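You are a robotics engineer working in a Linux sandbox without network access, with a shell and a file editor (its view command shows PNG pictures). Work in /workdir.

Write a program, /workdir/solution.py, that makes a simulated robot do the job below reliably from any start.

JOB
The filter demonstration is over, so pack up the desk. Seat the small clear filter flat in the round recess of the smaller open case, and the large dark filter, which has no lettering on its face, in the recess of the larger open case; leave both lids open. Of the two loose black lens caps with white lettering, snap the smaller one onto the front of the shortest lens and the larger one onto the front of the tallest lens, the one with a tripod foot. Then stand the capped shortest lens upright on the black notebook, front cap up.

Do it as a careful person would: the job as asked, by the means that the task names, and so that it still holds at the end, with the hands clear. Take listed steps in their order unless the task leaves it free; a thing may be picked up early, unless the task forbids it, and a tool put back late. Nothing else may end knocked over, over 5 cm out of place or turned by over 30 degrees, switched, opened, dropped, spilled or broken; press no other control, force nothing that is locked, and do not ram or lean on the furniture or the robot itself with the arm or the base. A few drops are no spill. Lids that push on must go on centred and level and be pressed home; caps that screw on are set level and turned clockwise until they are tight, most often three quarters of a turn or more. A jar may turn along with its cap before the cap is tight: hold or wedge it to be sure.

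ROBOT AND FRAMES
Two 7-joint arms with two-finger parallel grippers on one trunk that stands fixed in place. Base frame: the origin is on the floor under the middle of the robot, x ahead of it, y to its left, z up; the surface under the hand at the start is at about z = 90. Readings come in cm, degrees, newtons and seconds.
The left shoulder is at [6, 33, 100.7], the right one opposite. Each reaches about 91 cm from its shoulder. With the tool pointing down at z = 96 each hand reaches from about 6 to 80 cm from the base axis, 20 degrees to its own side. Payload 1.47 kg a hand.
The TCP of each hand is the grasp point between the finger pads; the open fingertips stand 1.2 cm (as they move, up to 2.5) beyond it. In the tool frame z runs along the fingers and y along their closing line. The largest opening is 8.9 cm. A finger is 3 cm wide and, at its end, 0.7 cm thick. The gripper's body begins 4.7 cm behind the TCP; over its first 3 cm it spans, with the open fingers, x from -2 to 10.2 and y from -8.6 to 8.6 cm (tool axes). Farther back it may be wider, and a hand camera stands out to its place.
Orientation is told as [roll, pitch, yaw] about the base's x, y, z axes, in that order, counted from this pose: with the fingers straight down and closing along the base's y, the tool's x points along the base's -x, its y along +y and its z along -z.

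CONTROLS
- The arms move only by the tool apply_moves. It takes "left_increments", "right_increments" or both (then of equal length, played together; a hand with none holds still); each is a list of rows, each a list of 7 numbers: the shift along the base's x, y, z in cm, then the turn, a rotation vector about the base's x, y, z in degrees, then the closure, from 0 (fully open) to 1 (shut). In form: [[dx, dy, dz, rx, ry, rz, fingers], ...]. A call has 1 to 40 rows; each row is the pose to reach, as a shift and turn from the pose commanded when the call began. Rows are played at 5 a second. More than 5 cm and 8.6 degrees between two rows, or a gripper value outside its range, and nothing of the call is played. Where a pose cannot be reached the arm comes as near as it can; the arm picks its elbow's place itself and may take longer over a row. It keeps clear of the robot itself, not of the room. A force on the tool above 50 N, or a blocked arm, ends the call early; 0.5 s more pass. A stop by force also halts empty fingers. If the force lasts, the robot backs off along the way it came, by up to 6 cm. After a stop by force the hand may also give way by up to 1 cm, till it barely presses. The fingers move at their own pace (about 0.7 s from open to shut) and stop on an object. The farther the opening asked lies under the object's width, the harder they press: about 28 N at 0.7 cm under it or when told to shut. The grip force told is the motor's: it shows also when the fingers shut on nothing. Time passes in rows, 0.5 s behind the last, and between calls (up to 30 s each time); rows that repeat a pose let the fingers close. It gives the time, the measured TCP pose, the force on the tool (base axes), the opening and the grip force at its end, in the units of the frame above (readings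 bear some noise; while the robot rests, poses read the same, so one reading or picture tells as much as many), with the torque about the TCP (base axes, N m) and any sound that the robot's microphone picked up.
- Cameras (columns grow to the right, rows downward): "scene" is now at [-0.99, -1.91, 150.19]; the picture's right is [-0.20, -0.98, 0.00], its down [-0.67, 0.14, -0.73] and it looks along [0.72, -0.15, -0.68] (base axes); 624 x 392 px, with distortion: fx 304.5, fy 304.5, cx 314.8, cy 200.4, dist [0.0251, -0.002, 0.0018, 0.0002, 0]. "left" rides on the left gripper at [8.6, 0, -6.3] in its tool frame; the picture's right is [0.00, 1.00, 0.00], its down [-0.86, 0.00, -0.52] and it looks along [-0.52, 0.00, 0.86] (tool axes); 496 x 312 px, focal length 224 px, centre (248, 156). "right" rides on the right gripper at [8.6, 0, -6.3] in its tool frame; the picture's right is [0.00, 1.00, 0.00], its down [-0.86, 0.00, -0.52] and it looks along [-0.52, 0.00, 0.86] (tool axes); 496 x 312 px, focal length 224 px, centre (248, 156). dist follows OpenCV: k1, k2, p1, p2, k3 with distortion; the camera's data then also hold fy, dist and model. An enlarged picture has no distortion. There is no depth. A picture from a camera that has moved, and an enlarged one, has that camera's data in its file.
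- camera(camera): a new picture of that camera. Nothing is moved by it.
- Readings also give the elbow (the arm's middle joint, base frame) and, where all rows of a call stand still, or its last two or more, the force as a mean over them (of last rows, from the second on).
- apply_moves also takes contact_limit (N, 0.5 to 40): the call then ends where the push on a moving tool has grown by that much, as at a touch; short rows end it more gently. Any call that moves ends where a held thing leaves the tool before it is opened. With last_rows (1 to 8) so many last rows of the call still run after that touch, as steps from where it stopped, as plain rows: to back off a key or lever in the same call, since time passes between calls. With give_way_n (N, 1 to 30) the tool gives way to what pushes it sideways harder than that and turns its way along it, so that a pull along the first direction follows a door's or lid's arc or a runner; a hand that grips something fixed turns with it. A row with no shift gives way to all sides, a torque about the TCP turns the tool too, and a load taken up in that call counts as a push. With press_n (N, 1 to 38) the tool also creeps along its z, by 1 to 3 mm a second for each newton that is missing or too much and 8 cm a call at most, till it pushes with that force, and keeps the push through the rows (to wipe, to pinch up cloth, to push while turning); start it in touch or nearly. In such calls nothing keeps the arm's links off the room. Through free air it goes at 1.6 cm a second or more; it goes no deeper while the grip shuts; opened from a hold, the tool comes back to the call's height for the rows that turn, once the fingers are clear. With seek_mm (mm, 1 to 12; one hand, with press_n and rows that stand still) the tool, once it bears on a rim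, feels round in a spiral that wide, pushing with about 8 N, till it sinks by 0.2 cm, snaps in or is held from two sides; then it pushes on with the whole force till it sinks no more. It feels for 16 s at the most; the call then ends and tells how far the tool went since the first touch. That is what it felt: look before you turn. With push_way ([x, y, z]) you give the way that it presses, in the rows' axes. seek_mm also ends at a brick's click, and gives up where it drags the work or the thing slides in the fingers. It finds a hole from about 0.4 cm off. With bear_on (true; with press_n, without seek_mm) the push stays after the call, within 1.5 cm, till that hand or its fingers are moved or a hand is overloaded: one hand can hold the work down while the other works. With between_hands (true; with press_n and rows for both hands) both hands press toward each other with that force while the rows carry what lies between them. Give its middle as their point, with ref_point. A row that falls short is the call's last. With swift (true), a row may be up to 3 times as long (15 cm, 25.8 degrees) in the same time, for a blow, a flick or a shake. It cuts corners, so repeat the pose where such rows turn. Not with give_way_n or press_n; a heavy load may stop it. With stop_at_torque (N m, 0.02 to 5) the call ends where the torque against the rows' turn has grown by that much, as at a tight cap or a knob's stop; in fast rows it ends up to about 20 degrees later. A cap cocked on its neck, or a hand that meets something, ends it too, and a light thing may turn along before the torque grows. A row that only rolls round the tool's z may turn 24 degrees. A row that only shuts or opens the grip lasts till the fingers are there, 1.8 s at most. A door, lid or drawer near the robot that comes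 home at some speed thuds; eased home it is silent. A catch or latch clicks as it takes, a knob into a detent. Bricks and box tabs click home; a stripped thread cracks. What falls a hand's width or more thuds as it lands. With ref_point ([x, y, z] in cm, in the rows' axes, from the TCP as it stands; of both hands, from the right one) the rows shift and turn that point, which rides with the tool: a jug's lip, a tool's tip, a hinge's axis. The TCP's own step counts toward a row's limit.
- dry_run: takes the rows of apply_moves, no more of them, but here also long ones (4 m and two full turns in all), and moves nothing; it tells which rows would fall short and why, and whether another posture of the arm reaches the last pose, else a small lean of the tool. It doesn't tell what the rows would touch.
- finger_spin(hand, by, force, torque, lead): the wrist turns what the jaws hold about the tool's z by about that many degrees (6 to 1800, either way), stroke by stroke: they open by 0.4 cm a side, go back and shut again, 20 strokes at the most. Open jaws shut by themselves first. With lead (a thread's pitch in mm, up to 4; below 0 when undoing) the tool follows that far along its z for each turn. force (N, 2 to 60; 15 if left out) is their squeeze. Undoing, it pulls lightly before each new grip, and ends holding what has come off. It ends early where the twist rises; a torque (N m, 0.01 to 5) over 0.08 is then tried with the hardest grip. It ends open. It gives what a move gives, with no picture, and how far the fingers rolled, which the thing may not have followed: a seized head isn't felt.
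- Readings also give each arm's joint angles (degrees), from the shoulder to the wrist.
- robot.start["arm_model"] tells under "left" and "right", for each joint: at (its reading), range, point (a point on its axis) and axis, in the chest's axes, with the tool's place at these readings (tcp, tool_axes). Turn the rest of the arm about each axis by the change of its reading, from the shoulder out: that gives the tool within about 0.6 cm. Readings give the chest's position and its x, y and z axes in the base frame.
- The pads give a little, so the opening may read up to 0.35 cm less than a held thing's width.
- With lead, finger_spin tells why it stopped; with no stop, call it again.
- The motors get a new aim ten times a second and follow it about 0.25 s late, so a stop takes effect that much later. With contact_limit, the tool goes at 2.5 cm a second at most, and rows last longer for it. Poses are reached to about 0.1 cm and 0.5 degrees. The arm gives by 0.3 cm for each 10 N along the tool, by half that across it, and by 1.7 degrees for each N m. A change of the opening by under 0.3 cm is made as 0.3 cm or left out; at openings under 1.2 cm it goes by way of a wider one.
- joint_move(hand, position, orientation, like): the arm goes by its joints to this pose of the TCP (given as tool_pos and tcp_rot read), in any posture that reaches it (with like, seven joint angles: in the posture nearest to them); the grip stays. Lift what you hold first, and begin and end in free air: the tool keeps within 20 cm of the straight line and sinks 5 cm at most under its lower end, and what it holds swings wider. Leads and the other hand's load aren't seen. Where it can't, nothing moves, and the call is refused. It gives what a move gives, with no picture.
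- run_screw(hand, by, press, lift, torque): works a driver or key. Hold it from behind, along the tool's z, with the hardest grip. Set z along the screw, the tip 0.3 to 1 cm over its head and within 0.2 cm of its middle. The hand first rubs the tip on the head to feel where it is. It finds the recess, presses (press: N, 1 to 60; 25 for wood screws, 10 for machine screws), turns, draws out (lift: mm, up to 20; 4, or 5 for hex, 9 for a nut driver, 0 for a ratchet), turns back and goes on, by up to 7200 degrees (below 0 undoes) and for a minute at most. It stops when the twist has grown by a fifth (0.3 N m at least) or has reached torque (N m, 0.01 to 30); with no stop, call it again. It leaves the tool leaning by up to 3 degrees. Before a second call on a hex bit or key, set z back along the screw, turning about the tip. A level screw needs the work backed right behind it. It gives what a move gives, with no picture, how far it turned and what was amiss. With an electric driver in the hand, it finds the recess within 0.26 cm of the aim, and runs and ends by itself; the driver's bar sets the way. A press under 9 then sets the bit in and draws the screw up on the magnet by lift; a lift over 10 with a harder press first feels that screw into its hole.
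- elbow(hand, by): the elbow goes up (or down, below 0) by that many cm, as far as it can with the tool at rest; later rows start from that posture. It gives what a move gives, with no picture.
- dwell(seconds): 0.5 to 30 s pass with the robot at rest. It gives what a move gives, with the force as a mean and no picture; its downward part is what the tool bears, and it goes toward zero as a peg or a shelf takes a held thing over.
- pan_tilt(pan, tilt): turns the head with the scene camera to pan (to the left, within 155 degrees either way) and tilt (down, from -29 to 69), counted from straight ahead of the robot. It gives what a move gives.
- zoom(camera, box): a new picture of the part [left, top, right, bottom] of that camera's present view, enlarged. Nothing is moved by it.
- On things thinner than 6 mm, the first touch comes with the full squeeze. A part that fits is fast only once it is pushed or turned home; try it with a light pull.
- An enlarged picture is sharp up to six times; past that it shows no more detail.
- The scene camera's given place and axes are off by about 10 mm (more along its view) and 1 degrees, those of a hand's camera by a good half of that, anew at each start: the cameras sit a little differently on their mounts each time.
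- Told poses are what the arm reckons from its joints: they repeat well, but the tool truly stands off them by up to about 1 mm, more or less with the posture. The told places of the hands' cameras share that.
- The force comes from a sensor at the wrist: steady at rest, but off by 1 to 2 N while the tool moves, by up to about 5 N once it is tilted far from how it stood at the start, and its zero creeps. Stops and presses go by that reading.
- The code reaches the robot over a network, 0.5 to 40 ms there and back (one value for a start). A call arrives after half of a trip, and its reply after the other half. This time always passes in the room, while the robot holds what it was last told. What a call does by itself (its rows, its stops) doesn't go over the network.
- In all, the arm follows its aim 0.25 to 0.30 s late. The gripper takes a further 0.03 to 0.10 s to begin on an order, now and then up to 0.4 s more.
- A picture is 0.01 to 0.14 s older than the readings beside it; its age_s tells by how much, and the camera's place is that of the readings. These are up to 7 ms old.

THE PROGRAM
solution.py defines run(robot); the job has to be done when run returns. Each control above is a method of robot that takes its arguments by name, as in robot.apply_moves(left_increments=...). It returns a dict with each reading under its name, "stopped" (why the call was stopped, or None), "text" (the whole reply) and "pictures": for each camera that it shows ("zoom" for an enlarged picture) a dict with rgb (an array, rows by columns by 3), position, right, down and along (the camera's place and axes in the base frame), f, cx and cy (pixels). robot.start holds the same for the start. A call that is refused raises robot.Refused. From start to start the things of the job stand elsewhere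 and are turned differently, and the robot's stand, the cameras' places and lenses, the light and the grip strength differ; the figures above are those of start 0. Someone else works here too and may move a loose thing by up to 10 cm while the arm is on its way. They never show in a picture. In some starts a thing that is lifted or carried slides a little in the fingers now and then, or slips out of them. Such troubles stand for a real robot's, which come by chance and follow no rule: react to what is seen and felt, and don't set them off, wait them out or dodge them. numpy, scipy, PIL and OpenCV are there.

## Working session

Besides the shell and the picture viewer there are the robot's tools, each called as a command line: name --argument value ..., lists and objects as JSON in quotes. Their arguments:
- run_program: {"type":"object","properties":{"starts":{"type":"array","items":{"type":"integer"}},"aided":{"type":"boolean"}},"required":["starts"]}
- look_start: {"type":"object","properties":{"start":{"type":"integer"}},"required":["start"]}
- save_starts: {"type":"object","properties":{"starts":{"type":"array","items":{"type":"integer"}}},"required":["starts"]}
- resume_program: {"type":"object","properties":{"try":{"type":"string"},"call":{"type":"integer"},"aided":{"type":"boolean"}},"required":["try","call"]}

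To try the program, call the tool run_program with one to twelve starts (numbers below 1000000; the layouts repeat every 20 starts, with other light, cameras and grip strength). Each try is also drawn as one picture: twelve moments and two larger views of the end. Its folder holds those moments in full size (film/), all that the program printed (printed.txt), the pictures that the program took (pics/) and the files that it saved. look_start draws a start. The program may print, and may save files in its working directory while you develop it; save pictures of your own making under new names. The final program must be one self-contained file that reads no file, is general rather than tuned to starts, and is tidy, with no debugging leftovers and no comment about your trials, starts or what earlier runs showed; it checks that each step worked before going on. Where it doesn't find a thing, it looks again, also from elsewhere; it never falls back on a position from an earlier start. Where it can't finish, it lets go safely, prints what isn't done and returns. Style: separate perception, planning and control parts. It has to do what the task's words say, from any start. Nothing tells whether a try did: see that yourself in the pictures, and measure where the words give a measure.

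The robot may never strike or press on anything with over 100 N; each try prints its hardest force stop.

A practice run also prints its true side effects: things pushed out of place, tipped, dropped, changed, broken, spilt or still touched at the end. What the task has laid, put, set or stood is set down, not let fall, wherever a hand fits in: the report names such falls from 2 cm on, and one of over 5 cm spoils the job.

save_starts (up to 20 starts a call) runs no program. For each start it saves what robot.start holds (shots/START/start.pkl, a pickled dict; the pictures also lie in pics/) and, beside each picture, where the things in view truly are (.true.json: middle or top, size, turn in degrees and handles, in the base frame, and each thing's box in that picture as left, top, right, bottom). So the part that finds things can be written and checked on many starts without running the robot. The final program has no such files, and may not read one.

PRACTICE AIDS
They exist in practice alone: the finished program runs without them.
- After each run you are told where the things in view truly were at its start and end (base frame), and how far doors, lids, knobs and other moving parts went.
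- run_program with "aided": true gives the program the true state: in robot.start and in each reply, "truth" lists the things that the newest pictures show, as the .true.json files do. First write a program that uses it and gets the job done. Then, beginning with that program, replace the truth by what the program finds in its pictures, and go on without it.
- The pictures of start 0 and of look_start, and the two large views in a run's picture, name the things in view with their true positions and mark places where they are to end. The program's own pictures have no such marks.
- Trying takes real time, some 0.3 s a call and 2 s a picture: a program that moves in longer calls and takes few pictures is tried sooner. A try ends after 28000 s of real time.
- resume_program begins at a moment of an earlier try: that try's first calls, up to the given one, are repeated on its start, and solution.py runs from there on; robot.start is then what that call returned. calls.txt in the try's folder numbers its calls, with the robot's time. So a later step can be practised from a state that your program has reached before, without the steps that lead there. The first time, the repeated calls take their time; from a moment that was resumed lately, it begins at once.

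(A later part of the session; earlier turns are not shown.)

```bash
cd /workdir; cat src/d_control.py src/e_hand.py
```

```text
# ======================================================================================
# Control
# ======================================================================================

class Trouble(Exception):
    """A step went wrong; the job looks again and repeats it."""


class Moved(Trouble):
    """A thing is no longer where it was measured."""


class Link:
    """The robot's calls, with the newest readings and the sounds heard since they were last asked for."""

    def __init__(self, robot):
        self.robot, self.reading, self.sounds = robot, dict(robot.start), []

    def call(self, name, **arguments):
        try:
            reply = getattr(self.robot, name)(**arguments)
        except self.robot.Refused as refusal:
            raise Trouble(f"{name} was refused: {refusal}") from None
        self.reading.update(reply)
        if reply.get("heard"):
            self.sounds.append(str(reply["heard"]))
        return reply

    def heard(self):
        sounds, self.sounds = " ".join(self.sounds), []
        return sounds


class Arm:
    """Moves one arm.  Keeps the commanded pose (aim), since rows count from it."""
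    ROWS_A_CALL = 20

    def __init__(self, link, side):
        self.link, self.side = link, side
        start = link.reading
        self.kinematics = Kinematics(start["arm_model"][side], start["chest position"], start["chest axes"])
        self.aim, self.opening = self.pose, FULL_GAP
        self.dither = np.random.default_rng(0)

    def read(self, name):
        return np.array(self.link.reading[f"{self.side}_{name}"], float)

    @property
    def joints(self):
        return self.read("joint angles")

    @property
    def gap(self):
        return float(self.read("finger_gap"))

    @property
    def gripping(self):
        return self.gap > self.opening + 0.2

    @property
    def pose(self):
        axes = Rotation.from_euler("xyz", self.read("tcp_rot"), degrees=True).as_matrix() @ TOOL_DOWN
        return self.kinematics.pose_of(self.read("tool_pos"), axes, self.joints)

    def play(self, poses, **options):
        """Runs through poses; tells why it stopped, or None."""
        closure = float(np.clip(1 - self.opening / FULL_GAP, 0, 1))
        for first in range(0, len(poses), self.ROWS_A_CALL):
            part, back = poses[first:first + self.ROWS_A_CALL], self.aim.axes.T
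            rows = [[*map(float, p.at - self.aim.at),
                     *map(float, Rotation.from_matrix(p.axes @ back).as_rotvec(degrees=True)), closure] for p in part]
            reply = self.link.call("apply_moves", **{f"{self.side}_increments": rows}, **options)
            self.aim, pose = part[-1], self.pose
            if reply["stopped"] or norm(pose.at - self.aim.at) > 0.2:
                self.aim = pose if norm(pose.up - self.aim.up) > 0.015 or abs(pose.yaw - self.aim.yaw) > 1 \
                    else replace(self.aim, at=pose.at)
            if reply["stopped"]:
                return reply["stopped"]
        return None

    def move(self, *waypoints, step=4.0, rest=0):
        """Goes through free air, and rests for so many rows at each waypoint."""
        poses = [pose for start, goal in zip((self.aim,) + waypoints, waypoints)
                 for pose in between(start, [goal], step) + [goal] * rest]
        stopped = self.play(poses)
        if not stopped and norm(self.pose.at - poses[-1].at) > 0.2:
            stopped = self.play(between(self.aim, poses[-1:], min(step, 1.0)))
        if stopped or norm(self.pose.at - poses[-1].at) > 0.5:
            raise Trouble(f"the {self.side} arm did not arrive: {stopped or 'out of reach'}")

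    def swing(self, pose, joints):
        """Goes by the joints to a pose in a given posture; tells whether it got there."""
        angles = Rotation.from_matrix(pose.axes @ TOOL_DOWN).as_euler("xyz", degrees=True)
        try:
            self.link.call("joint_move", hand=self.side, position=[*map(float, pose.at)],
                           orientation=[*map(float, angles)], like=[*map(float, joints)])
        except Trouble:
            return False
        self.aim = self.pose
        arrived = norm(self.aim.at - pose.at) < 0.5
        if arrived:
            self.aim = replace(pose, yaw=self.aim.yaw + wrapped(pose.yaw - self.aim.yaw))
        return arrived

    def set_fingers(self, opening):
        self.opening = min(opening, FULL_GAP)
        self.play([self.aim] * 2)

    def touch(self, goal, force=2.0, step=0.1):
        """Creeps to a pose; tells whether it met something on the way."""
        return bool(self.play(between(self.aim, [goal], step), contact_limit=force))

    def press(self, force, against, along=np.zeros(3)):
        """Pushes on a surface with a given normal for a moment, and perhaps moves along it meanwhile."""
        poses = between(self.aim, [self.aim.shifted(along)], 0.35)
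        stopped = self.play(poses + poses[-1:] * 4, press_n=force, push_way=[*map(float, -against)])
        self.aim = replace(self.aim, at=self.pose.at)
        if stopped:
            raise Trouble(f"the {self.side} arm could not press: {stopped}")

    def settle(self, goal, sideways=0.03, height=0.04):
        """Brings the measured TCP close to the goal.  The joints move in small steps, so the aim is varied."""
        for attempt in range(25):
            error, slack = goal.at - self.pose.at, 1 + attempt / 8
            if norm(error[:2]) <= sideways * slack and abs(error[2]) <= height * slack:
                note("settled", attempt, error.round(2), level=1)
                return
            up = unit(goal.up + flat(self.dither.uniform(-0.005, 0.005, 3)))
            self.play([Pose(goal.at + np.clip(error / 2, -0.05, 0.05), goal.yaw, up)])


class Camera:
    """Takes enlarged pictures; these have no distortion."""

    def __init__(self, link, name):
        first = link.robot.start["pictures"][name]
        self.link, self.name, self.mount = link, name, Mount(first)
        self.whole = View(first, self.mount)

    def zoom(self, points=None):
        """A picture of the part of the view that holds these points, or of all of it."""
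        low, high = np.zeros(2), np.array(self.whole.size, float)
        if points is not None:
            pixels = self.whole.project(points)
            middle, half = (pixels.max(0) + pixels.min(0)) / 2, np.ptp(pixels, axis=0) / 2 + 4
            half = np.minimum(np.clip((half / high).max(), 0.06, 0.5) * high, high / 2)
            middle = np.clip(middle, half, high - half)
            low, high = middle - half, middle + half
        box = [*map(int, np.round(np.r_[low, high]))]
        return View(self.link.call("zoom", camera=self.name, box=box)["pictures"]["zoom"], self.mount)


class HandCamera(Camera):
    def __init__(self, link, arm):
        super().__init__(link, arm.side)
        self.arm, pose = arm, arm.pose
        self.offset, self.turn = (self.whole.told_at - pose.at) @ pose.axes, pose.axes.T @ self.whole.told_axes

    def from_pose(self, pose):
        """The whole view's geometry with the tool at a pose."""
        self.whole.told_at, self.whole.told_axes = pose.at + pose.axes @ self.offset, pose.axes @ self.turn
        return self.whole

    def zoom(self, points=None):
        pose = self.arm.pose
        self.from_pose(pose)
        view = super().zoom(points)
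        view.cover(finger_hulls(pose, self.arm.gap))
        return view
# ======================================================================================
# Control: what a hand can do
# ======================================================================================

class Hand:
    """One arm with its camera, and the skills that the job is made of."""

    def __init__(self, link, side, desk):
        self.link, self.side, self.desk, self.arm = link, side, desk, Arm(link, side)
        self.camera = HandCamera(link, self.arm)
        self.planner = Planner(self.arm.kinematics, desk, self.camera.from_pose)
        self.held, self.grip, self.calibrated, self.parked = None, None, False, False

    # ---- travelling ----

    @property
    def load(self):
        return self.grip.balls(self.held.shape) if self.held else ()

    @property
    def high(self):
        return self.arm.aim.at[2] > self.desk.height + 31.5

    def travel(self, goal):
        """Goes to a pose if there is a clear way; tells whether there was."""
        arm = self.arm
        waypoints = self.planner.route(arm.joints, arm.aim, goal, arm.gap, self.load)
        note("go", self.side, [(*w.at.round(1), round(w.yaw)) for w in waypoints or ()], level=2)
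        if waypoints:
            arm.move(*waypoints, rest=1)
        return bool(waypoints)

    def swing(self, pose):
        """Goes from one high pose to another and ends with the elbow up; a wide swing is made in two."""
        arm, self.parked = self.arm, False
        here, there = (unit(flat(at - arm.kinematics.shoulder)) for at in (arm.aim.at, pose.at))
        if here @ there < 0.2:
            self.swing(self.planner.high_pose(arm.kinematics.shoulder + 42 * unit(here + there)))
        posture = arm.kinematics.elbow_up(pose)
        if not (posture is not None and arm.swing(pose, posture) or self.travel(pose)):
            raise Trouble(f"the {self.side} hand finds no clear way")

    def visit(self, poses, tries=6):
        """Goes to the first of some poses to which there is a clear way."""
        for goal in islice(poses, tries):
            if self.high and not self.held and (self.parked or goal.at[2] < self.arm.aim.at[2] - 3):
                self.swing(replace(self.planner.high_pose(goal.at, 33.0), yaw=goal.yaw))
            if self.travel(goal):
                return
        raise Trouble(f"the {self.side} hand finds no clear way")

    def go(self, pose):
        self.visit([pose])

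    def draw_back(self, height=HOVER):
        self.arm.move(self.arm.aim.raised(0.8), step=0.4)
        self.arm.move(self.arm.aim.raised(height - 0.8), step=2.0)

    def rise(self):
        if not self.high:
            here = self.arm.aim
            self.visit(replace(self.planner.high_pose(here.at + shift, 33.0), yaw=here.yaw)
                       for shift in np.vstack([np.zeros(3), 15 * heading_ring(5)]))

    def direction(self, outward):
        """A far place at an angle from straight ahead, counted towards this arm's side."""
        shoulder = self.arm.kinematics.shoulder
        return shoulder + 60 * heading(outward * np.sign(shoulder[1]))

    def park(self):
        if not self.parked:
            self.rise()
            self.swing(self.planner.high_pose(self.direction(85), 36.0, farthest=30.0))
            self.parked = True

    # ---- looking ----

    def picture(self, points=None):
        view = self.camera.zoom(points)
        if self.held:
            view.cover(self.held.shape.hulls(*self.grip.thing_at(self.arm.pose), 0.4))
        return view

    def look_around(self):
        self.desk.take_in(self.picture(), 0.8 if self.calibrated else 1.5)

    def overview(self, at, farthest=45.0):
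        self.rise()
        self.arm.set_fingers(FULL_GAP)
        self.swing(self.planner.high_pose(at, lean=25.0, farthest=farthest))
        self.look_around()

    def look_from(self, thing, yaw, **options):
        self.visit(self.planner.viewpoints(thing, yaw, self.arm.gap, self.load, **options))

    def close_up(self, thing):
        view = self.picture(np.vstack(thing.shape.circles(thing.at, thing.up, 1.2 + thing.doubt)))
        for other in self.desk.present(thing):
            if other.kind in ("lens", "book"):
                view.cover(other.hulls(0.3))
        return view

    def find_again(self, thing):
        """Looks for a thing that is not where it was, from here and from higher up."""
        note("lost", thing)
        thing.doubt = max(thing.doubt, 1.5)
        for turn in (None, 0, 120, -120):
            if turn is not None:
                self.look_from(thing, self.arm.kinematics.plain_yaw(thing.at) + turn, heights=(25, 17, 11), margin=4.0)
            self.look_around()
            if thing in self.desk.seen:
                return
        thing.lost = True
        raise Trouble(f"the {thing.name} is not in sight")

    def measure(self, thing):
        """Fixes a round thing's pose from close up."""
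        spin = self.arm.aim.yaw - self.arm.kinematics.plain_yaw(thing.at)
        views = self.views_all_round(thing, (60, -60) if spin > 0 else (-60, 60), ((9, 12, 17, 25, 6),))
        if not self.desk.fix_pose(thing, views):
            thing.doubt = 1.5
            raise Trouble(f"the {thing.name} could not be measured")

    def confirm(self, thing):
        """A last look before the hand comes down on a thing."""
        if not self.desk.fix_place(thing, self.close_up(thing)):
            self.find_again(thing)
            raise Moved(f"the {thing.name} has been moved")

    def views_all_round(self, thing, spins, heights):
        """Close pictures of a thing from several sides; it is looked for anew if it moves meanwhile."""
        for _ in range(3):
            views, plain = [], self.arm.kinematics.plain_yaw(thing.at)
            for spin, choices in product(spins, heights):
                self.look_from(thing, plain + spin, heights=choices)
                views.append(self.close_up(thing))
                if not self.desk.recognise(thing, views[-1], settle=self.calibrated):
                    break
            else:
                return views
            self.find_again(thing)
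        raise Trouble(f"the {thing.name} does not stay in sight")

    def calibrate(self, target, level):
        """Finds how the camera sits on its mount, from a sharp target and, if that is tilted, a level thing."""
        views = self.views_all_round(target, (-120, 0, 120), ((15, 19, 25), (7, 10, 13)))
        done = self.desk.fix_mount(target, views, self.camera.mount)
        if done and tilt_of(target.up) > 1.0:
            views = self.views_all_round(level, (60, -60), ((10, 14, 18),))
            done = self.desk.fix_mount_height(level, views, self.camera.mount)
        if not done:
            raise Trouble(f"the {self.side} camera could not be calibrated")
        self.calibrated = True

    # ---- feeling ----

    def feel(self, pose, above, below, sideways=0.1):
        """How far above a pose the tool meets something, or None."""
        self.arm.move(pose.raised(above), step=2.0)
        self.arm.settle(pose.raised(above), sideways, 0.1)
        if self.arm.touch(pose.raised(-below)):
            return float((self.arm.pose.at - pose.at) @ UP / pose.up[2])
        return None

    def feel_desk(self, near):
        """Finds the desk's height with the fingertips, on two bare spots that agree."""
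        grip, tried, heights = Grip.planned(TOUCH_GAP, 0.0), [], []
        for _ in range(4):
            for station in islice(self.planner.bare_stations(grip, TOUCH_GAP, near, 2.8, shun=tried), 1):
                tried.append(Obstacle(station.pose.at, 0.0, 8.0))
                self.go(station.pose.raised(HOVER + 2))
                self.arm.set_fingers(TOUCH_GAP)
                met = self.feel(station.pose, HOVER, 3.0)
                self.draw_back(HOVER + 1)
                self.arm.set_fingers(FULL_GAP)
                heights += [] if met is None else [self.desk.height + met]
                note("desk felt", station.pose.at.round(), met)
            for low, high in zip(sorted(heights), sorted(heights)[1:]):
                if high - low < 0.25:
                    return (low + high) / 2
        raise Trouble("the fingers did not find the desk")

    def feel_height(self, at, up, gap):
        """How far above a place the fingertips meet something when they are so far apart, or None."""
        pose = Grip.planned(gap, 0.0, self.grip.lean).tool_pose(at, up, self.arm.aim.yaw)
        self.arm.move(pose.raised(1.5), step=0.5)
        self.arm.set_fingers(gap)
        met = self.feel(pose, 1.3, 0.4)
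        self.arm.move(pose.raised(1.5), step=0.5)
        return met

    def feel_riding(self, disc, case):
        """By how much a filter that was just let go stands higher over its case's walls than it should."""
        walls, ring = (self.feel_height(case.at, case.up, disc.width + wider) for wider in (RELEASE, -0.9))
        note("probe", disc.name, walls, ring, ring - walls - disc.shape.height + CASE_WALL)
        if walls is None or ring is None:
            return np.inf
        return ring - disc.shape.height - min(walls - CASE_WALL, 0.2)

    # ---- taking ----

    def straddle(self, thing, pose, grip):
        """Brings the open fingers down beside a thing; tells by how much the desk there is higher than thought."""
        clear = thing.shape.height + CAP_HEIGHT + 0.2 - grip.tips
        self.arm.set_fingers(open_gap(thing))
        self.go(pose.raised(max(HOVER, clear + 1)))
        if thing.kind != "lens" and self.desk.lies_flat(thing):
            to_desk = grip.tips + tip_reach(thing.width) - tip_reach(self.arm.gap)
            met = self.feel(pose.raised(-to_desk), clear + to_desk, 0.4)
            note("desk touch", met, level=1)
            if met is not None and abs(met) < 0.3:
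                return met
        else:
            met = self.feel(pose, clear, 0.0)
            if met is None or met < 0.12:
                return met or 0.0
        raise Trouble(f"the fingers did not get down beside the {thing.name}")

    def check_grip(self):
        note("true in hand", self.held, self.arm.pose, self.grip, level=1)
        if abs(self.arm.gap - self.held.width) > 0.45:
            raise Trouble(f"the {self.held.name} has slipped")

    def close_on(self, thing, grip):
        arm = self.arm
        arm.set_fingers(thing.width - 0.9)
        note("gripped", thing.name, self.side, arm.gap, arm.read("gripper_force"))
        if not -0.45 < arm.gap - thing.width < 0.2:
            arm.set_fingers(open_gap(thing))
            raise Trouble(f"the fingers missed the {thing.name}")
        self.held, thing.held, thing.lost, thing.host = thing, True, False, None
        self.grip = grip.taken(arm.pose, thing.at, thing.up)
        self.draw_back()
        self.check_grip()

    def pick(self, thing, station):
        self.arm.set_fingers(FULL_GAP)
        self.look_from(thing, station.pose.yaw)
        self.confirm(thing)
        pose = station.grip.tool_pose(thing.at, thing.up, station.pose.yaw)
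        met = self.straddle(thing, pose, station.grip)
        thing.at = thing.at + met * UP
        self.arm.move(pose.raised(met), step=1.0)
        self.arm.settle(pose.raised(met), 0.1, 0.03)
        self.close_on(thing, station.grip)

    def take_back(self, thing):
        """Takes hold again of a thing that was just let go."""
        pose = self.grip.tool_pose(thing.at, thing.up, self.arm.aim.yaw)
        self.arm.set_fingers(thing.width + RELEASE + 0.2)
        met = self.feel(pose, 1.3, 0.0)
        if met is not None and met > 0.1:
            raise Trouble(f"the fingers did not get down beside the {thing.name}")
        self.close_on(thing, self.grip)

    def find_on(self, thing, base):
        """Where a fallen thing lies on a dark base, or None.  On a lens or the notebook only a cap's lettering shows."""
        desk, seat = self.desk, seat_of(base)[0]
        disc, lift = (desk["small cap"], thing.shape.height - CAP_SKIRT) if thing.kind == "lens" else (thing, 0.0)
        seat = seat + sum(other.shape.height for other in desk.things if other.host is base) * UP
        guess, views = replace(disc, at=seat + lift * UP, up=UP), []
        within = base.shape.radius + 2.5 * (base.kind == "case")
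        self.arm.set_fingers(FULL_GAP)
        for spin in (-60, 60):
            self.look_from(guess, self.arm.kinematics.plain_yaw(seat) + spin, heights=(9, 14, 20, 26), margin=within - 2)
            views.append(self.picture(np.vstack(disc.shape.circles(guess.at, UP, within))))
        at = darkened_place(views, guess, within, desk.present(thing)) if base.kind == "case" \
            else lettered_place(views, guess, within)
        note("on top", thing, base.name, at)
        return at - lift * UP if at is not None and obstacles_of(base)[0].plan_distance(at) < 1 else None

    def take_off(self, thing, base):
        """Takes a fallen thing off a dark base; tells whether it was there."""
        at = self.find_on(thing, base)
        without = [thing, base] + [other for other in self.desk.things if other.host is base]
        station = at is not None and self.planner.station(planned_grip(thing), at, UP, FULL_GAP, without, self.arm.aim.yaw)
        if station:
            thing.at, thing.up = at, UP
            self.go(station.pose.raised(HOVER))
            self.feel(station.pose, 2.5, 0.0)
            self.close_on(thing, station.grip)
        return bool(station)

    def reach_across(self, grip, at, roll):
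        """Brings a grip to a place between the arms, with the hand level."""
        *way, goal = self.planner.level_way(grip, at, roll)
        self.rise()
        self.go(way[0])
        self.arm.move(*way[1:], goal.raised(1.5))
        self.arm.move(goal, step=0.5)
        self.arm.settle(goal, 0.06, 0.06)

    def turn_upright(self):
        """Backs a level hand away from the other one and points it down again."""
        aim = self.arm.aim
        if tilt_of(aim.up) > 45:
            at = aim.at + (14 - abs(aim.at[1])) * unit(flat(aim.up))
            self.arm.move(*(Pose(at, aim.yaw, unit(up)) for up in (aim.up, aim.up + UP, UP)))

    def take_over(self, giver, meeting):
        """Takes a cap from the other hand by its other side, with the fingers across that hand's."""
        cap = giver.held
        giver.reach_across(giver.grip, meeting, 0.0)
        at, up = giver.grip.thing_at(giver.arm.pose)
        at, grip = at + cap.shape.height * up, Grip.planned(cap.width, 0.2)
        self.arm.set_fingers(FULL_GAP)
        self.reach_across(grip, at, 90.0)
        self.arm.set_fingers(cap.width - 0.9)
        if not self.arm.gripping:
            self.arm.set_fingers(FULL_GAP)
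            raise Trouble(f"the {self.side} hand missed the {cap.name}")
        giver.let_go()
        cap.turn_over()
        cap.at, cap.up = at, -up
        self.close_on(cap, grip)

    # ---- putting ----

    def carry_to(self, host):
        """Takes the held thing to just above its host; gives the tool pose that would seat it."""
        for _ in range(3):
            station = self.planner.put_station(self.held, self.grip, host, self.arm.aim.yaw)
            if not station:
                raise Trouble(f"there is no room to put the {self.held.name} on the {host.name}")
            measured_at = host.at
            try:
                if host.kind != "book":
                    self.look_from(host, station.pose.yaw, heights=(5.5, 8, 11, 17))
                    self.confirm(host)
            except Moved:
                self.measure(host)
                continue
            pose = station.pose.shifted(host.at - measured_at)
            self.go(pose.raised(HOVER))
            if host.kind == "book" and not self.desk.still_there(host, self.picture()):
                host.lost = True
                raise Trouble(f"the {host.name} has been moved")
            self.check_grip()
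            return pose
        raise Trouble(f"the {host.name} does not stay in place")

    def lower_onto(self, host, pose):
        """Lowers the held thing till it is just above its seat."""
        met = self.feel(pose, 1.6, -0.65)
        if met is None:
            met = self.feel(pose, 0.65, 0.4) if host.kind == "book" else self.find_seat(pose, PLAY[host.kind])
        if met is None or met > 0.6:
            raise Trouble(f"the {self.held.name} does not meet the {host.name} where it should")

    def find_seat(self, pose, play):
        """Touches down on rings of spots till some lie deeper than others, and goes to the middle of those."""
        touches = []
        for spots in (np.vstack([np.zeros(3), 1.15 * heading_ring(4)]), 2.4 * heading_ring(8), 4 * heading_ring(12)):
            for spot in play * spots @ about(UP, pose.yaw).T:
                met = self.feel(pose.shifted(spot), 0.6, 0.4, sideways=0.06)
                if met is None:
                    return None
                touches.append(flat(self.arm.pose.at - pose.raised(met).at) + met * UP)
                self.arm.move(pose.shifted(spot).raised(0.6), step=0.3)
            heights = np.array(touches)[:, 2]
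            if np.ptp(heights) > 0.06:
                break
        deepest = np.array(touches)[heights < heights.min() + 0.035].mean(0)
        note("touches", self.held.name, np.round(touches, 2).tolist(), "->", deepest.round(2))
        seat = pose.shifted(flat(deepest))
        self.arm.settle(seat.raised(0.6), 0.05, 0.1)
        self.arm.move(seat.raised(deepest[2] + 0.12), step=0.2)
        self.arm.settle(seat.raised(deepest[2] + 0.12), 0.025, 0.05)
        return deepest[2]

    def snap(self, lens):
        """Presses the held cap harder and harder till it is heard to snap and felt to sink.

        The arm bends aside under load, so it is steered back over the lens, and the other way as it eases off."""
        arm, axis, steered, heights = self.arm, self.arm.pose.at, np.zeros(3), []
        self.link.heard()
        for force in range(5, 33, 3):
            back = flat(axis - arm.pose.at)
            arm.press(force, lens.up, back)
            steered, heights = steered + back, heights + [arm.pose.at[2]]
            note("press", force, (arm.pose.at - axis).round(2), arm.read("force"), self.link.sounds, level=1)
            snapped = "snap" in self.link.heard()
            if snapped:
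                break
        arm.press(force + 3, lens.up)
        sunk = heights[0] - arm.pose.at[2]
        for lighter in np.linspace(force, 1, 4)[1:]:
            arm.press(float(lighter), lens.up, -steered / 3)
            note("press", lighter, (arm.pose.at - axis).round(2), arm.read("force"), self.link.sounds, level=1)
        note("pressed", force, snapped, sunk, (self.grip.thing_at(arm.pose)[0] - seat_of(lens)[0]).round(2))
        if not snapped or sunk < 0.04 or "pop" in self.link.heard():
            raise Trouble(f"the {self.held.name} did not snap on")

    def let_go(self, host=None):
        """Opens the fingers a little."""
        thing, arm = self.held, self.arm
        thing.at, thing.up = self.grip.thing_at(arm.pose)
        self.held, thing.held, thing.doubt, thing.host = None, False, 0.3, host
        arm.set_fingers(thing.width + RELEASE)

    def put_down(self, near):
        """Sets the held thing on a bare spot of the desk, clear of where it came from."""
        thing = self.held
        origin = Obstacle(thing.at, 0.0, thing.shape.radius + 2.5)
        stations = self.planner.bare_stations(self.grip, open_gap(thing), near, thing.shape.radius + 1.5,
                                              self.arm.aim.yaw, 0.02 if thing.kind == "lens" else 0.003, [origin])
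        for station in islice(stations, 0, 40, 8):
            self.go(station.pose.raised(HOVER))
            met = self.feel(station.pose, HOVER, 1.0)
            if met is not None and met < 1.2 + 1.5 * (thing.kind == "lens"):
                self.let_go()
                thing.at, thing.up, thing.doubt = flat(thing.at) + self.desk.height * UP, UP, 0.8
                note("put down", thing, thing.at.round(1), met)
                self.draw_back()
                return
            self.arm.move(station.pose.raised(HOVER))
        raise Trouble(f"there is no place to set the {thing.name} down")

    def slide(self, case, station, shift):
        """Draws a case along the desk with the fingertips in its recess."""
        self.arm.set_fingers(FULL_GAP)
        self.look_from(case, station.pose.yaw)
        self.confirm(case)
        pose = station.grip.tool_pose(case.at, UP, station.pose.yaw)
        self.arm.set_fingers(TOUCH_GAP)
        self.go(pose.raised(HOVER))
        if self.feel(pose, 1.5, 1.0) is None:
            raise Trouble(f"the fingers missed the {case.name}")
        case.at, case.slid, case.doubt = case.at + shift, case.slid + shift, 1.0
        self.arm.press(4, UP)
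        self.arm.press(4, UP, shift)
        self.draw_back()

    def come_free(self):
        """After trouble: lifts off, and sets down what is still in the fingers."""
        thing = self.held
        if thing and not self.arm.gripping:
            thing.fell_from = self.grip.thing_at(self.arm.pose)[0]
            thing.at, thing.up = flat(thing.fell_from) + self.desk.height * UP, UP
            self.held, thing.held, thing.lost, thing.doubt = None, False, True, 2.0
            note("fell", thing, thing.at.round(1), self.arm.pose.at.round(1))
        self.turn_upright()
        below = [o.top for o in self.planner.tall() if o.plan_distance(self.arm.aim.at) < 2]
        lift = max(below, default=self.desk.height + 1.0) + HOVER + 1.5 - self.arm.aim.at[2]
        if lift > 0.8:
            self.draw_back(min(lift, HOVER + 1))
        if self.held:
            self.put_down(thing.at)
```

```bash
cd /workdir; cat src/f_job.py; cat dev/exp_snap.py
```

```text
# ======================================================================================
# The job
# ======================================================================================

class Job:
    ATTEMPTS = 8
    LOOKOUTS = ((-35, 45), (5, 45), (45, 45), (70, 30), (-10, 30), (-60, 33))
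    LEANS, STEEP_LEANS = (0, 8, 14), (22, 30, 38)

    def __init__(self, robot):
        self.link, self.desk = Link(robot), Desk()
        self.head = Camera(self.link, "scene")
        self.hands = [Hand(self.link, side, self.desk) for side in ("left", "right")]
        self.failures, self.troubled, self.misses, self.reasons = 0, False, {}, {}

    # ---- finding and measuring ----

    def use(self, hand):
        """Only one hand works at a time; the other waits at its side."""
        for other in self.hands:
            if other is not hand:
                other.park()
        return hand

    def hands_for(self, thing):
        return sorted(self.hands, key=lambda h: h.planner.distance(thing.at) + 5 * h.parked + 12 * (not h.calibrated))

    def look_with_head(self):
        self.use(None)
        view = self.head.zoom()
        for hand in self.hands:
            arm = hand.arm
            column = [(*(arm.kinematics.shoulder - drop * UP), 8.5) for drop in (0, 8, 16, 24)]
            view.cover(ball_hulls(np.vstack([arm.kinematics.link_balls(arm.joints),
                                             hand_balls(arm.pose, arm.gap)[::3], column])))
        self.desk.take_in(view, 3.5)

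    def survey(self, *wanted):
        """Looks where missing things last were, then with the head, then with each hand from several places."""
        def missing():
            return [thing.name for thing in wanted if not thing.found]

        for thing in wanted:
            if thing.lost:
                self.use(self.hands_for(thing)[0]).overview(thing.at)
        if missing():
            self.look_with_head()
        for hand, (outward, farthest) in product(self.hands, self.LOOKOUTS):
            if missing():
                self.use(hand).overview(hand.direction(outward), farthest)
        if missing():
            raise Trouble("not found: " + ", ".join(missing()))

    def ready(self, hand):
        """Puts a hand to work once the lenses in its way are known; the first time, its camera is calibrated."""
        self.survey(self.desk["tall lens"], self.desk["short lens"])
        self.use(hand)
        if not hand.calibrated:
            def effort(thing):
                return abs(hand.planner.distance(thing.at) - 42) + 10 * self.misses.get(thing.name, 0)

            low = [t for t in self.desk.standing() if t.shape.height < 1 and t.found and not self.desk.filled(t)]
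            if not low:
                raise Trouble("there is nothing to calibrate a camera on")
            target = min(low, key=lambda t: effort(t) + {"large case": 0, "small case": 8}.get(t.name, 25))
            level = min(low, key=lambda t: effort(t) + 30 * (t.kind != "cap"))
            hand.overview(target.at)
            if not self.desk.felt:
                self.desk.set_height(hand.feel_desk(target.at))
            self.misses[target.name] = self.misses.get(target.name, 0) + 1
            hand.calibrate(target, level)
            self.misses = {}
        return hand

    def measure(self, thing):
        self.survey(thing)
        first, second = self.hands_for(thing)
        hand = self.ready(second if self.failures % 3 == 2 and second.planner.distance(thing.at) < 68 else first)
        hand.overview(thing.at)
        if thing.kind != "book":
            hand.measure(thing)
        note("yaw", thing, thing.yaw, level=1)

    # ---- making ready ----

    def get_bearings(self):
        desk = self.desk
        things = [thing for thing in desk.things if thing.name not in ("spare lens", "clear filter")]
        self.survey(*things)
        for hand in self.hands:
            if any(hand is min(self.hands, key=lambda h: h.planner.distance(thing.at)) for thing in things):
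                self.ready(hand)
        self.measure(desk["tall lens"])

    def take(self, thing, stations, leans=LEANS):
        """Picks a thing up with the hand that has the best station, upright if it can; None if there is none."""
        for size in leans:
            options = [(station.merit - 0.3 * hand.parked - (not hand.calibrated), hand, station)
                       for hand, lean in product(self.hands, {-size, size}) if (station := stations(hand.planner, lean))]
            if options:
                _, hand, station = max(options, key=lambda option: option[0])
                note("plan", thing.name, hand.side, station, level=1)
                self.ready(hand).pick(thing, station)
                return hand
        return None

    def take_anyhow(self, thing):
        hand = self.take(thing, lambda planner, lean: planner.pick_station(thing, lean), self.LEANS + self.STEEP_LEANS)
        if not hand:
            raise Trouble(f"neither hand can take the {thing.name}")
        return hand

    def turn_over(self, cap):
        """Passes a cap from one hand to the other, which lays it down the other way up."""
        meeting = np.array([42.0, 0.0, self.desk.height + 36])
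        self.look_with_head()
        giver, near = self.take_anyhow(cap), (meeting + cap.at) / 2
        taker = next(hand for hand in self.hands if hand is not giver)
        taker.take_over(giver, meeting)
        giver.turn_upright()
        taker.turn_upright()
        self.use(taker).put_down(near)

    def lay_flat(self, thing):
        """Measures a thing; one that lies face down or on something else is first laid on the bare desk."""
        for base in landing_places(self.desk, thing) if thing.fallen else ():
            hand = self.use(self.hands_for(base)[0])
            if hand.take_off(thing, base):
                hand.put_down(thing.at)
                break
        self.measure(thing)
        if thing.face_down:
            self.turn_over(thing)
            self.measure(thing)
        elif not self.desk.lies_flat(thing):
            self.take_anyhow(thing).put_down(thing.at)
            self.measure(thing)
        thing.fell_from = None

    def free_cases(self, *pairs):
        """Slides empty cases a little where they lie on one another or leave the hand no room."""
        for slides_made in range(4):
            for _, case in pairs:
                expected = case.at
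                self.measure(case)
                if slides_made:
                    case.slid = case.slid + flat(case.at - expected)
            planners = [hand.planner for hand in self.hands]
            slides = [(gain, case, shift) for disc, case in pairs
                      for gain, shift in helpful_slides(self.desk, planners, case, disc)[:6]]
            for gain, case, shift in sorted(slides, key=lambda slide: -slide[0]):
                options = [(hand, station) for hand in self.hands if (station := hand.planner.slide_station(case, shift))]
                if options:
                    hand, station = max(options, key=lambda option: option[1].merit - abs(option[1].grip.lean) / 15)
                    note("slide", case, shift.round(1), gain, hand.side, station)
                    self.ready(hand).slide(case, station, shift)
                    break
            else:
                return

    # ---- the steps ----

    def fetch(self, thing, host):
        """Brings a thing down onto its host; gives the hand that holds it there."""
        if thing.fallen:
            self.lay_flat(thing)
        if self.failures and host.kind == "case":
            self.free_cases((thing, host))
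        self.measure(host)
        self.lay_flat(thing)
        hand = self.take(thing, lambda planner, lean: planner.transfer(thing, host, lean))
        if not hand:
            way = flat(host.at - thing.at)
            self.take_anyhow(thing).put_down(thing.at + min(15, norm(way)) * unit(way))
            raise Trouble(f"neither hand could take the {thing.name} straight to the {host.name}")
        hand.lower_onto(host, hand.carry_to(host))
        return hand

    def seat(self, disc, case):
        hand = self.fetch(disc, case)
        hand.let_go(case)
        disc.at = disc.at - 0.1 * disc.up
        riding = hand.feel_riding(disc, case)
        if riding > (0.065 if self.failures < 3 else 0.15) + 0.03 * (disc.kind == "dark filter"):
            hand.take_back(disc)
            raise Trouble(f"the {disc.name} did not lie flat in its recess")
        hand.draw_back()

    def snap_on(self, cap, lens):
        hand = self.fetch(cap, lens)
        hand.snap(lens)
        hand.let_go(lens)
        hand.draw_back()

    def stand(self, lens, book):
        hand = self.fetch(lens, book)
        hand.let_go(book)
        hand.draw_back()
        top = book.top[2] + lens.shape.height + CAP_HEIGHT
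        met = hand.feel_height(flat(lens.at) + top * UP, UP, TOUCH_GAP)
        note("lens top", met)
        hand.draw_back()
        if met is None or abs(met) > 0.3:
            lens.host, lens.lost = None, True
            raise Trouble(f"the {lens.name} does not stand capped on the {book.name}")

    def attempt(self, step, *things):
        """Repeats a step till it works; after any trouble the hands are freed and things are looked at anew."""
        self.failures = 0
        while self.failures < self.ATTEMPTS:
            try:
                for hand in self.hands if self.troubled else ():
                    hand.come_free()
                self.troubled = False
                step(*things)
                return
            except Trouble as trouble:
                note("TROUBLE", trouble, level=1)
                self.reasons[things[0] if things else None] = trouble
                self.failures, self.troubled = self.failures + 1, True

    def do(self):
        desk = self.desk
        filters = [(desk["clear filter"], desk["small case"]), (desk["dark filter"], desk["large case"])]
        caps = [(desk["small cap"], desk["short lens"]), (desk["large cap"], desk["tall lens"])]
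        self.attempt(self.get_bearings)
        for name in ("large cap", "small cap", "dark filter"):
            self.attempt(self.lay_flat, desk[name])
        self.attempt(self.free_cases, *filters)
        for pair in filters:
            self.attempt(self.seat, *pair)
        for pair in caps:
            self.attempt(self.snap_on, *pair)
        if desk["small cap"].host:
            self.attempt(self.stand, desk["short lens"], desk["notebook"])
        self.attempt(self.use, None)
        for thing, host in filters + caps + [(desk["short lens"], desk["notebook"])]:
            if thing.host is not host:
                print(f"Not done: putting the {thing.name} on the {host.name}; {self.reasons.get(thing, 'not begun')}.")


def run(robot):
    Job(robot).do()
from trace_run import *
def top_press(h,cap,lens,rec):
    arm=h.arm; N=core.note
    pose=Grip.planned(TOUCH_GAP,0.0,h.grip.lean).tool_pose(flat(cap.at)+(lens.top[2]+CAP_HEIGHT)*UP,UP,arm.aim.yaw)
    arm.move(pose.raised(1.5),step=.5); arm.set_fingers(TOUCH_GAP); met=h.feel(pose,1.3,.4)
    h.camera.zoom(); N('loose',cap,rec.T[TN[cap.name]]['centre'],lens,met)
    axis,steered,heights=arm.pose.at,np.zeros(3),[]; h.link.heard(); log=[]
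    for force in range(5,33,3):
        back=flat(axis-arm.pose.at); arm.press(force,lens.up,back); steered=steered+back; heights.append(arm.pose.at[2]); s=h.link.heard()
        log.append(f"{force}:{arm.pose.at[2]-axis[2]:.2f}{s}")
        if 'snap' in s: break
    arm.press(force+3,lens.up); log.append(f"{arm.pose.at[2]-axis[2]:.2f}")
    for lighter in np.linspace(force,1,4)[1:]: arm.press(float(lighter),lens.up,-steered/3)
    log.append(f"end {arm.pose.at[2]-axis[2]:.2f}"+h.link.heard()); N('top press',' '.join(log))
    arm.move(pose.raised(1.5),step=.5); h.camera.zoom(); N('after',cap,rec.T[TN[cap.name]]['centre'],lens)
def pull(h,cap,lens,rec,far):
    arm=h.arm; N=core.note
    pose=h.grip.tool_pose(flat(cap.at)+seat_of(lens)[0][2]*UP,UP,arm.aim.yaw)
    arm.set_fingers(cap.width+.9); met=h.feel(pose,1.3,0.0); arm.set_fingers(cap.width-.9)
    arm.play([arm.aim]*3); z0,f0=arm.pose.at[2],arm.read('force')[2]; log=[f'met {met} f0 {f0:.1f}']; p=arm.aim
    for d in np.arange(.1,far,.1):
        s=arm.play([p.raised(d)]*3); log.append(f"{arm.pose.at[2]-z0:.2f}:{arm.read('force')[2]:.1f}{h.link.heard()}{s or ''}")
    h.camera.zoom(); N('pull',' '.join(log),cap,lens)
    arm.move(p,step=.1); arm.set_fingers(cap.width+RELEASE); h.camera.zoom(); N('pulled',cap,rec.T[TN[cap.name]]['centre'],lens,h.link.heard())
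def main(rec):
    J=core.Job(rec); D=J.desk; J.attempt(J.get_bearings)
    for a,b in (('small cap','short lens'),('large cap','tall lens')):
        cap,lens=D[a],D[b]
        def step(cap,lens):
            h=J.fetch(cap,lens); h.let_go(lens); pull(h,cap,lens,rec,.55); top_press(h,cap,lens,rec); pull(h,cap,lens,rec,.95); top_press(h,cap,lens,rec); h.draw_back()
        J.attempt(step,cap,lens)
    J.use(None); J.head.zoom()
```

```bash
cd /workdir; cat src/a_head.py src/b1_views.py
```

```text
"""Pack up the desk after a filter demonstration.

Seats both filters in their open cases, snaps both front caps on and stands the capped short
lens on the notebook.  Lengths are in cm, angles in degrees, forces in N, all in the base frame.

Parts: geometry, perception (pictures -> poses), planning (poses -> clear paths),
control (paths -> robot calls) and the job, which checks each step before it takes the next.
"""
from dataclasses import dataclass, field, replace
from itertools import islice, product

import cv2
import numpy as np
from scipy.ndimage import gaussian_filter1d, maximum_filter
from scipy.optimize import least_squares
from scipy.spatial.transform import Rotation

# ======================================================================================
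# Geometry
# ======================================================================================

UP = np.array([0.0, 0.0, 1.0])
TOOL_DOWN = np.diag([-1.0, 1.0, -1.0])
FULL_GAP = 8.9


def norm(v):
    return float(np.linalg.norm(v))


def unit(v):
    return np.asarray(v, float) / norm(v)


def heading(degrees):
    return np.array([np.cos(np.radians(degrees)), np.sin(np.radians(degrees)), 0.0])


def bearing(v):
    return float(np.degrees(np.arctan2(v[1], v[0])))


def wrapped(degrees, period=360.0):
    return (degrees + period / 2) % period - period / 2


def flat(v):
    return np.array([v[0], v[1], 0.0])


def skew(v):
    return np.array([[0, -v[2], v[1]], [v[2], 0, -v[0]], [-v[1], v[0], 0]])


def about(axis, degrees):
    k, a = skew(axis), np.radians(degrees)
    return np.eye(3) + np.sin(a) * k + (1 - np.cos(a)) * k @ k


def leaning(up):
    """The shortest turn that takes the vertical to the direction up."""
    k = skew([-up[1], up[0], 0.0])
    return np.eye(3) + k + k @ k / (1 + up[2])


def tilt_of(up):
    return float(np.degrees(np.arccos(np.clip(up[2], -1, 1))))


def tip_reach(gap):
    """How far the fingertips stand beyond the TCP; their linkage swings on 5.5 cm arms."""
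    return float(np.sqrt(5.5 ** 2 - (gap / 2 - 0.9) ** 2) - 2.97)


@dataclass(frozen=True)
class Pose:
    """A tool pose.  The yaw is not wrapped, so it also tells the way round; up is minus the tool's z."""
    at: np.ndarray
    yaw: float
    up: np.ndarray = field(default_factory=UP.copy)

    @property
    def axes(self):
        return leaning(self.up) @ about(UP, self.yaw) @ TOOL_DOWN

    def raised(self, height):
        return replace(self, at=self.at + height * self.up)

    def shifted(self, by):
        return replace(self, at=self.at + by)

    def at_height(self, z):
        return replace(self, at=np.array([self.at[0], self.at[1], z]))

    def towards(self, other, share):
        return Pose(self.at + share * (other.at - self.at), self.yaw + share * (other.yaw - self.yaw),
                    unit(self.up + share * (other.up - self.up)))


def between(start, waypoints, step=4.0, turn=7.5):
    """Evenly spaced poses from start (left out) through the waypoints."""
    poses = []
    for goal in waypoints:
        swing = abs(goal.yaw - start.yaw) + np.degrees(norm(goal.up - start.up))
        count = int(np.ceil(max(norm(goal.at - start.at) / step, swing / turn, 1e-6)))
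        poses += [start.towards(goal, k / count) for k in range(1, count + 1)]
        start = goal
    return poses

# ======================================================================================
# Perception: pictures
# ======================================================================================

class Mount:
    """How a camera truly sits against its told place: a shift (cm) and a turn (rad) in its own axes.

    The gains undo its colour cast; they bring the desk in a first picture to the colour of wood."""
    WOOD = np.array([1.0, 0.86, 0.53])

    def __init__(self, picture):
        colours = cv2.GaussianBlur(np.asarray(picture["rgb"], np.float32), (0, 0), 1.5).reshape(-1, 3)
        warmth = colours[:, 0] - colours[:, 2]
        desk = np.median(colours[warmth >= np.percentile(warmth, 95)], axis=0) + 1
        self.error, self.gains = np.zeros(6), np.float32(self.WOOD * desk[0] / desk)


class View:
    """A picture without distortion, and its camera."""

    def __init__(self, picture, mount):
        self.rgb = np.asarray(picture["rgb"], np.float32) * mount.gains
        self.size = self.rgb.shape[1::-1]
        self.f, self.centre = float(picture["f"]), np.array([picture["cx"], picture["cy"]], float) - 0.5
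        self.told_at = np.array(picture["position"], float)
        u, _, v = np.linalg.svd(np.array([picture["right"], picture["down"], picture["along"]], float).T)
        self.told_axes, self.mount = u @ v, mount
        self.covered = np.zeros(self.rgb.shape[:2], np.uint8)

    def frame(self, error=None):
        error = self.mount.error if error is None else error
        return self.told_at + self.told_axes @ error[:3], self.told_axes @ Rotation.from_rotvec(error[3:]).as_matrix()

    @property
    def at(self):
        return self.frame()[0]

    def depth(self, points):
        at, axes = self.frame()
        return (points - at) @ axes[:, 2]

    def project(self, points):
        at, axes = self.frame()
        local = (points - at) @ axes
        return self.centre + self.f * local[..., :2] / np.maximum(local[..., 2:], 0.5)

    def shows(self, points):
        return bool((np.abs(self.project(points) - self.centre) < self.centre).all())

    def rays(self, pixels, error=None):
        at, axes = self.frame(error)
        return at, np.concatenate([(pixels - self.centre) / self.f, np.ones_like(pixels[..., :1])], -1) @ axes.T

    def on_plane(self, pixels, z):
        at, rays = self.rays(np.asarray(pixels, float))
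        return at + rays * ((z - at[2]) / rays[..., 2:])

    def sample(self, image, pixels, outside=np.nan):
        """Values of an image (of this picture's size) at pixels given as an array [..., n, 2]."""
        grid = np.clip(pixels, -9, 9999).reshape(-1, pixels.shape[-2], 2).astype(np.float32)
        values = [cv2.remap(image, part, None, cv2.INTER_LINEAR, borderMode=cv2.BORDER_CONSTANT,
                            borderValue=(outside,) * 4) for part in np.array_split(grid, len(grid) // 30000 + 1)]
        return np.concatenate(values).reshape(pixels.shape[:-1] + image.shape[2:])

    def hull_mask(self, point_sets):
        """The pixels that the convex hulls of some sets of points take up."""
        mask = np.zeros(self.rgb.shape[:2], np.uint8)
        for points in point_sets:
            points = points[self.depth(points) > 0.5]
            if len(points) > 2:
                pixels = np.clip(self.project(points) * 8, -1e5, 1e5).astype(np.int32)
                cv2.fillConvexPoly(mask, cv2.convexHull(pixels), 1, shift=3)
        return mask

    def cover(self, point_sets):
        """Marks what is hidden behind the robot or another body."""
        self.covered |= self.hull_mask(point_sets)


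def ball_hulls(balls):
    ring = heading_ring(8)
    sphere = np.vstack([ring, ring[:, ::-1], ring[:, [0, 2, 1]]])
    return [ball[:3] + 1.1 * ball[3] * sphere for ball in balls]


def finger_hulls(pose, gap):
    """What the fingers hide, as sets of points."""
    tip = tip_reach(gap)
    return [pose.at + np.array([(x, side * y, z) for x in (-1.75, 1.75) for y in (gap / 2 - 0.2, gap / 2 + thick)
                                for z in (tip - back, tip - 5)]) @ pose.axes.T
            for side in (-1, 1) for thick, back in ((0.95, -0.2), (1.7, 0.8))]


# ======================================================================================
# Perception: fitting round bodies to their outlines
# ======================================================================================

class Shape:
    """A body of revolution, from (height, radius) pairs.  A hollow one is a light patch seen through a dark wall.

    A low one is hugged by its shadow, from which only the wood's colour tells it."""

    def __init__(self, profile, hollow=False):
        self.corners, self.hollow = np.array(profile, float), hollow
        self.profile = np.vstack([np.linspace(a, b, int(abs(b[0] - a[0]) / 0.3) + 2)
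                                  for a, b in zip(self.corners, self.corners[1:])])
        self.height, self.radius = self.corners[:, 0].max(), self.corners[:, 1].max()
        self.low = self.height < 1 and not hollow

    def circles(self, at, up=UP, grown=0.0):
        around = heading_ring(72) @ leaning(up).T
        return [at + z * up + (r + grown) * around for z, r in self.corners]

    def hulls(self, at, up=UP, grown=0.0):
        circles = self.circles(at, up, grown)
        return [np.vstack(pair) for pair in zip(circles, circles[1:])]

    def mask(self, view, at, up=UP):
        if self.hollow:
            return np.minimum.reduce([view.hull_mask([circle]) for circle in self.circles(at, up)])
        return view.hull_mask(self.hulls(at, up))

    def miss(self, origin, rays, at, up):
        """How far each ray passes outside the outline."""
        axes = leaning(up)
        origin, rays = (origin - at) @ axes, rays @ axes
        along = (self.profile[:, 0] - origin[2]) / rays[:, 2:]
        beyond = np.hypot(origin[0] + along * rays[:, :1], origin[1] + along * rays[:, 1:2]) - self.profile[:, 1]
        return beyond.max(1) if self.hollow else beyond.min(1)


def heading_ring(count):
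    angles = np.linspace(0, 2 * np.pi, count, endpoint=False)
    return np.column_stack([np.cos(angles), np.sin(angles), np.zeros(count)])


EDGE_POINTS, EDGE_FLOOR, EDGE_STEP = 160, 70.0, 0.15
WARMTH, WARMTH_FLOOR = 3.0, 15.0


def trace(view, shape, at, up, reach):
    """Edge pixels within reach (cm) of a body's expected outline, and the number of places that were in view."""
    contours, _ = cv2.findContours(shape.mask(view, at, up), cv2.RETR_EXTERNAL, cv2.CHAIN_APPROX_NONE)
    line = max(contours, key=len)[:, 0].astype(float) if contours else np.empty((0, 2))
    if len(line) < 30:
        return np.empty((0, 2)), 0
    line = gaussian_filter1d(line, max(1.5, len(line) / 200), axis=0, mode="wrap")
    along = np.roll(line, -1, 0) - np.roll(line, 1, 0)
    picked = np.linspace(0, len(line), EDGE_POINTS, endpoint=False).astype(int)
    line, along = line[picked], along[picked] / np.linalg.norm(along[picked], axis=1, keepdims=True)
    lighter = along[:, ::-1] * ([1, -1] if shape.hollow else [-1, 1])

    span = max(1.5, reach * view.f / view.depth(at + shape.height * up))
    offsets = np.arange(-np.ceil(span) - 3, np.ceil(span) + 3.1, 0.5)
    pixels = line[:, None] + offsets[:, None] * lighter[:, None]
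    colours = np.where(view.covered[..., None] > 0, np.nan, view.rgb).astype(np.float32)
    strips = np.mean([view.sample(colours, pixels + side * along[:, None]) for side in (-1, 0, 1)], 0)
    seen = ~np.isnan(strips).any((1, 2))
    if not seen.any():
        return np.empty((0, 2)), 0
    line, lighter = line[seen], lighter[seen]
    red, green, blue = np.moveaxis(gaussian_filter1d(strips[seen], 1.0, axis=1), -1, 0)
    light, warmth = (red + green) / 2, np.maximum(red - blue, 0) * shape.low
    level = np.log(light + EDGE_FLOOR) + WARMTH * warmth / (red + blue + WARMTH_FLOOR)

    rows = np.arange(len(line))[:, None]
    rise = (level[:, 6:] - level[:, :-6])[:, 3:-3]
    best = (rise * (1 - 0.3 * (offsets[6:-6] / offsets[-7]) ** 2)).argmax(1)
    near = best[:, None] + 6 + np.arange(-4, 5)
    slope = np.maximum(np.gradient(light + 2 * warmth, axis=1)[rows, near], 0) ** 2
    found = (slope * offsets[near]).sum(1) / (slope.sum(1) + 1e-9)
    sharp = rise[rows[:, 0], best] > EDGE_STEP
    return (line + found[:, None] * lighter)[sharp], int(seen.sum())


@dataclass(frozen=True)
class Fit:
    """A round body's pose, the share of its outline in view, and the least share of that in any view that fits."""
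    at: np.ndarray
    up: np.ndarray
    seen: float = 0.0
    support: float = 0.0


def fit(shape, views, at, up=UP, height=0.02, tilt=0.05, reaches=(0.6, 0.3, 0.12, 0.08), mount=None):
    """Fits a body to its outlines.  Its height and tilt may be off by about so much; a given mount is fitted too."""
    prior = np.r_[at, up[:2], np.zeros(6 if mount else 0)]
    spread = np.r_[9, 9, height, [np.radians(tilt)] * 2, [0.6] * 3, [0.012] * 3][:len(prior)]
    state = np.r_[at, up[:2], mount.error if mount else []]

    def pose(x):
        return x[:3], np.r_[x[3:5], np.sqrt(max(0.1, 1 - x[3:5] @ x[3:5]))]

    def misses(x):
        return np.concatenate([shape.miss(*view.rays(edge, x[5:] if mount else None), *pose(x))
                               for view, (edge, _) in zip(views, traces)])

    for reach in reaches:
        traces = [trace(view, shape, *pose(state), reach) for view in views]
        if sum(len(edge) for edge, _ in traces) < 20:
            return Fit(at, up)
        for scale in (reach / 2, reach / 4, reach / 6, reach / 6):
            miss = misses(state)
            slopes = np.column_stack([(misses(state + 1e-4 * step) - miss) / 1e-4 for step in np.eye(len(state))])
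            weighted = slopes.T / (1 + (miss / scale) ** 2) / max(0.07, reach / 2) ** 2
            state = state - np.linalg.solve(weighted @ slopes + np.diag(spread ** -2),
                                            weighted @ miss + (state - prior) / spread ** 2)
        if mount:
            mount.error = state[5:]
    seen = np.array([count for _, count in traces])
    close = np.split(np.abs(misses(state)) < max(0.1, reaches[-1] / 2), np.cumsum([len(e) for e, _ in traces])[:-1])
    support = min((part.sum() / count for part, count in zip(close, seen) if count > 20), default=0.0)
    return Fit(*pose(state), seen.mean() / EDGE_POINTS, support)
```

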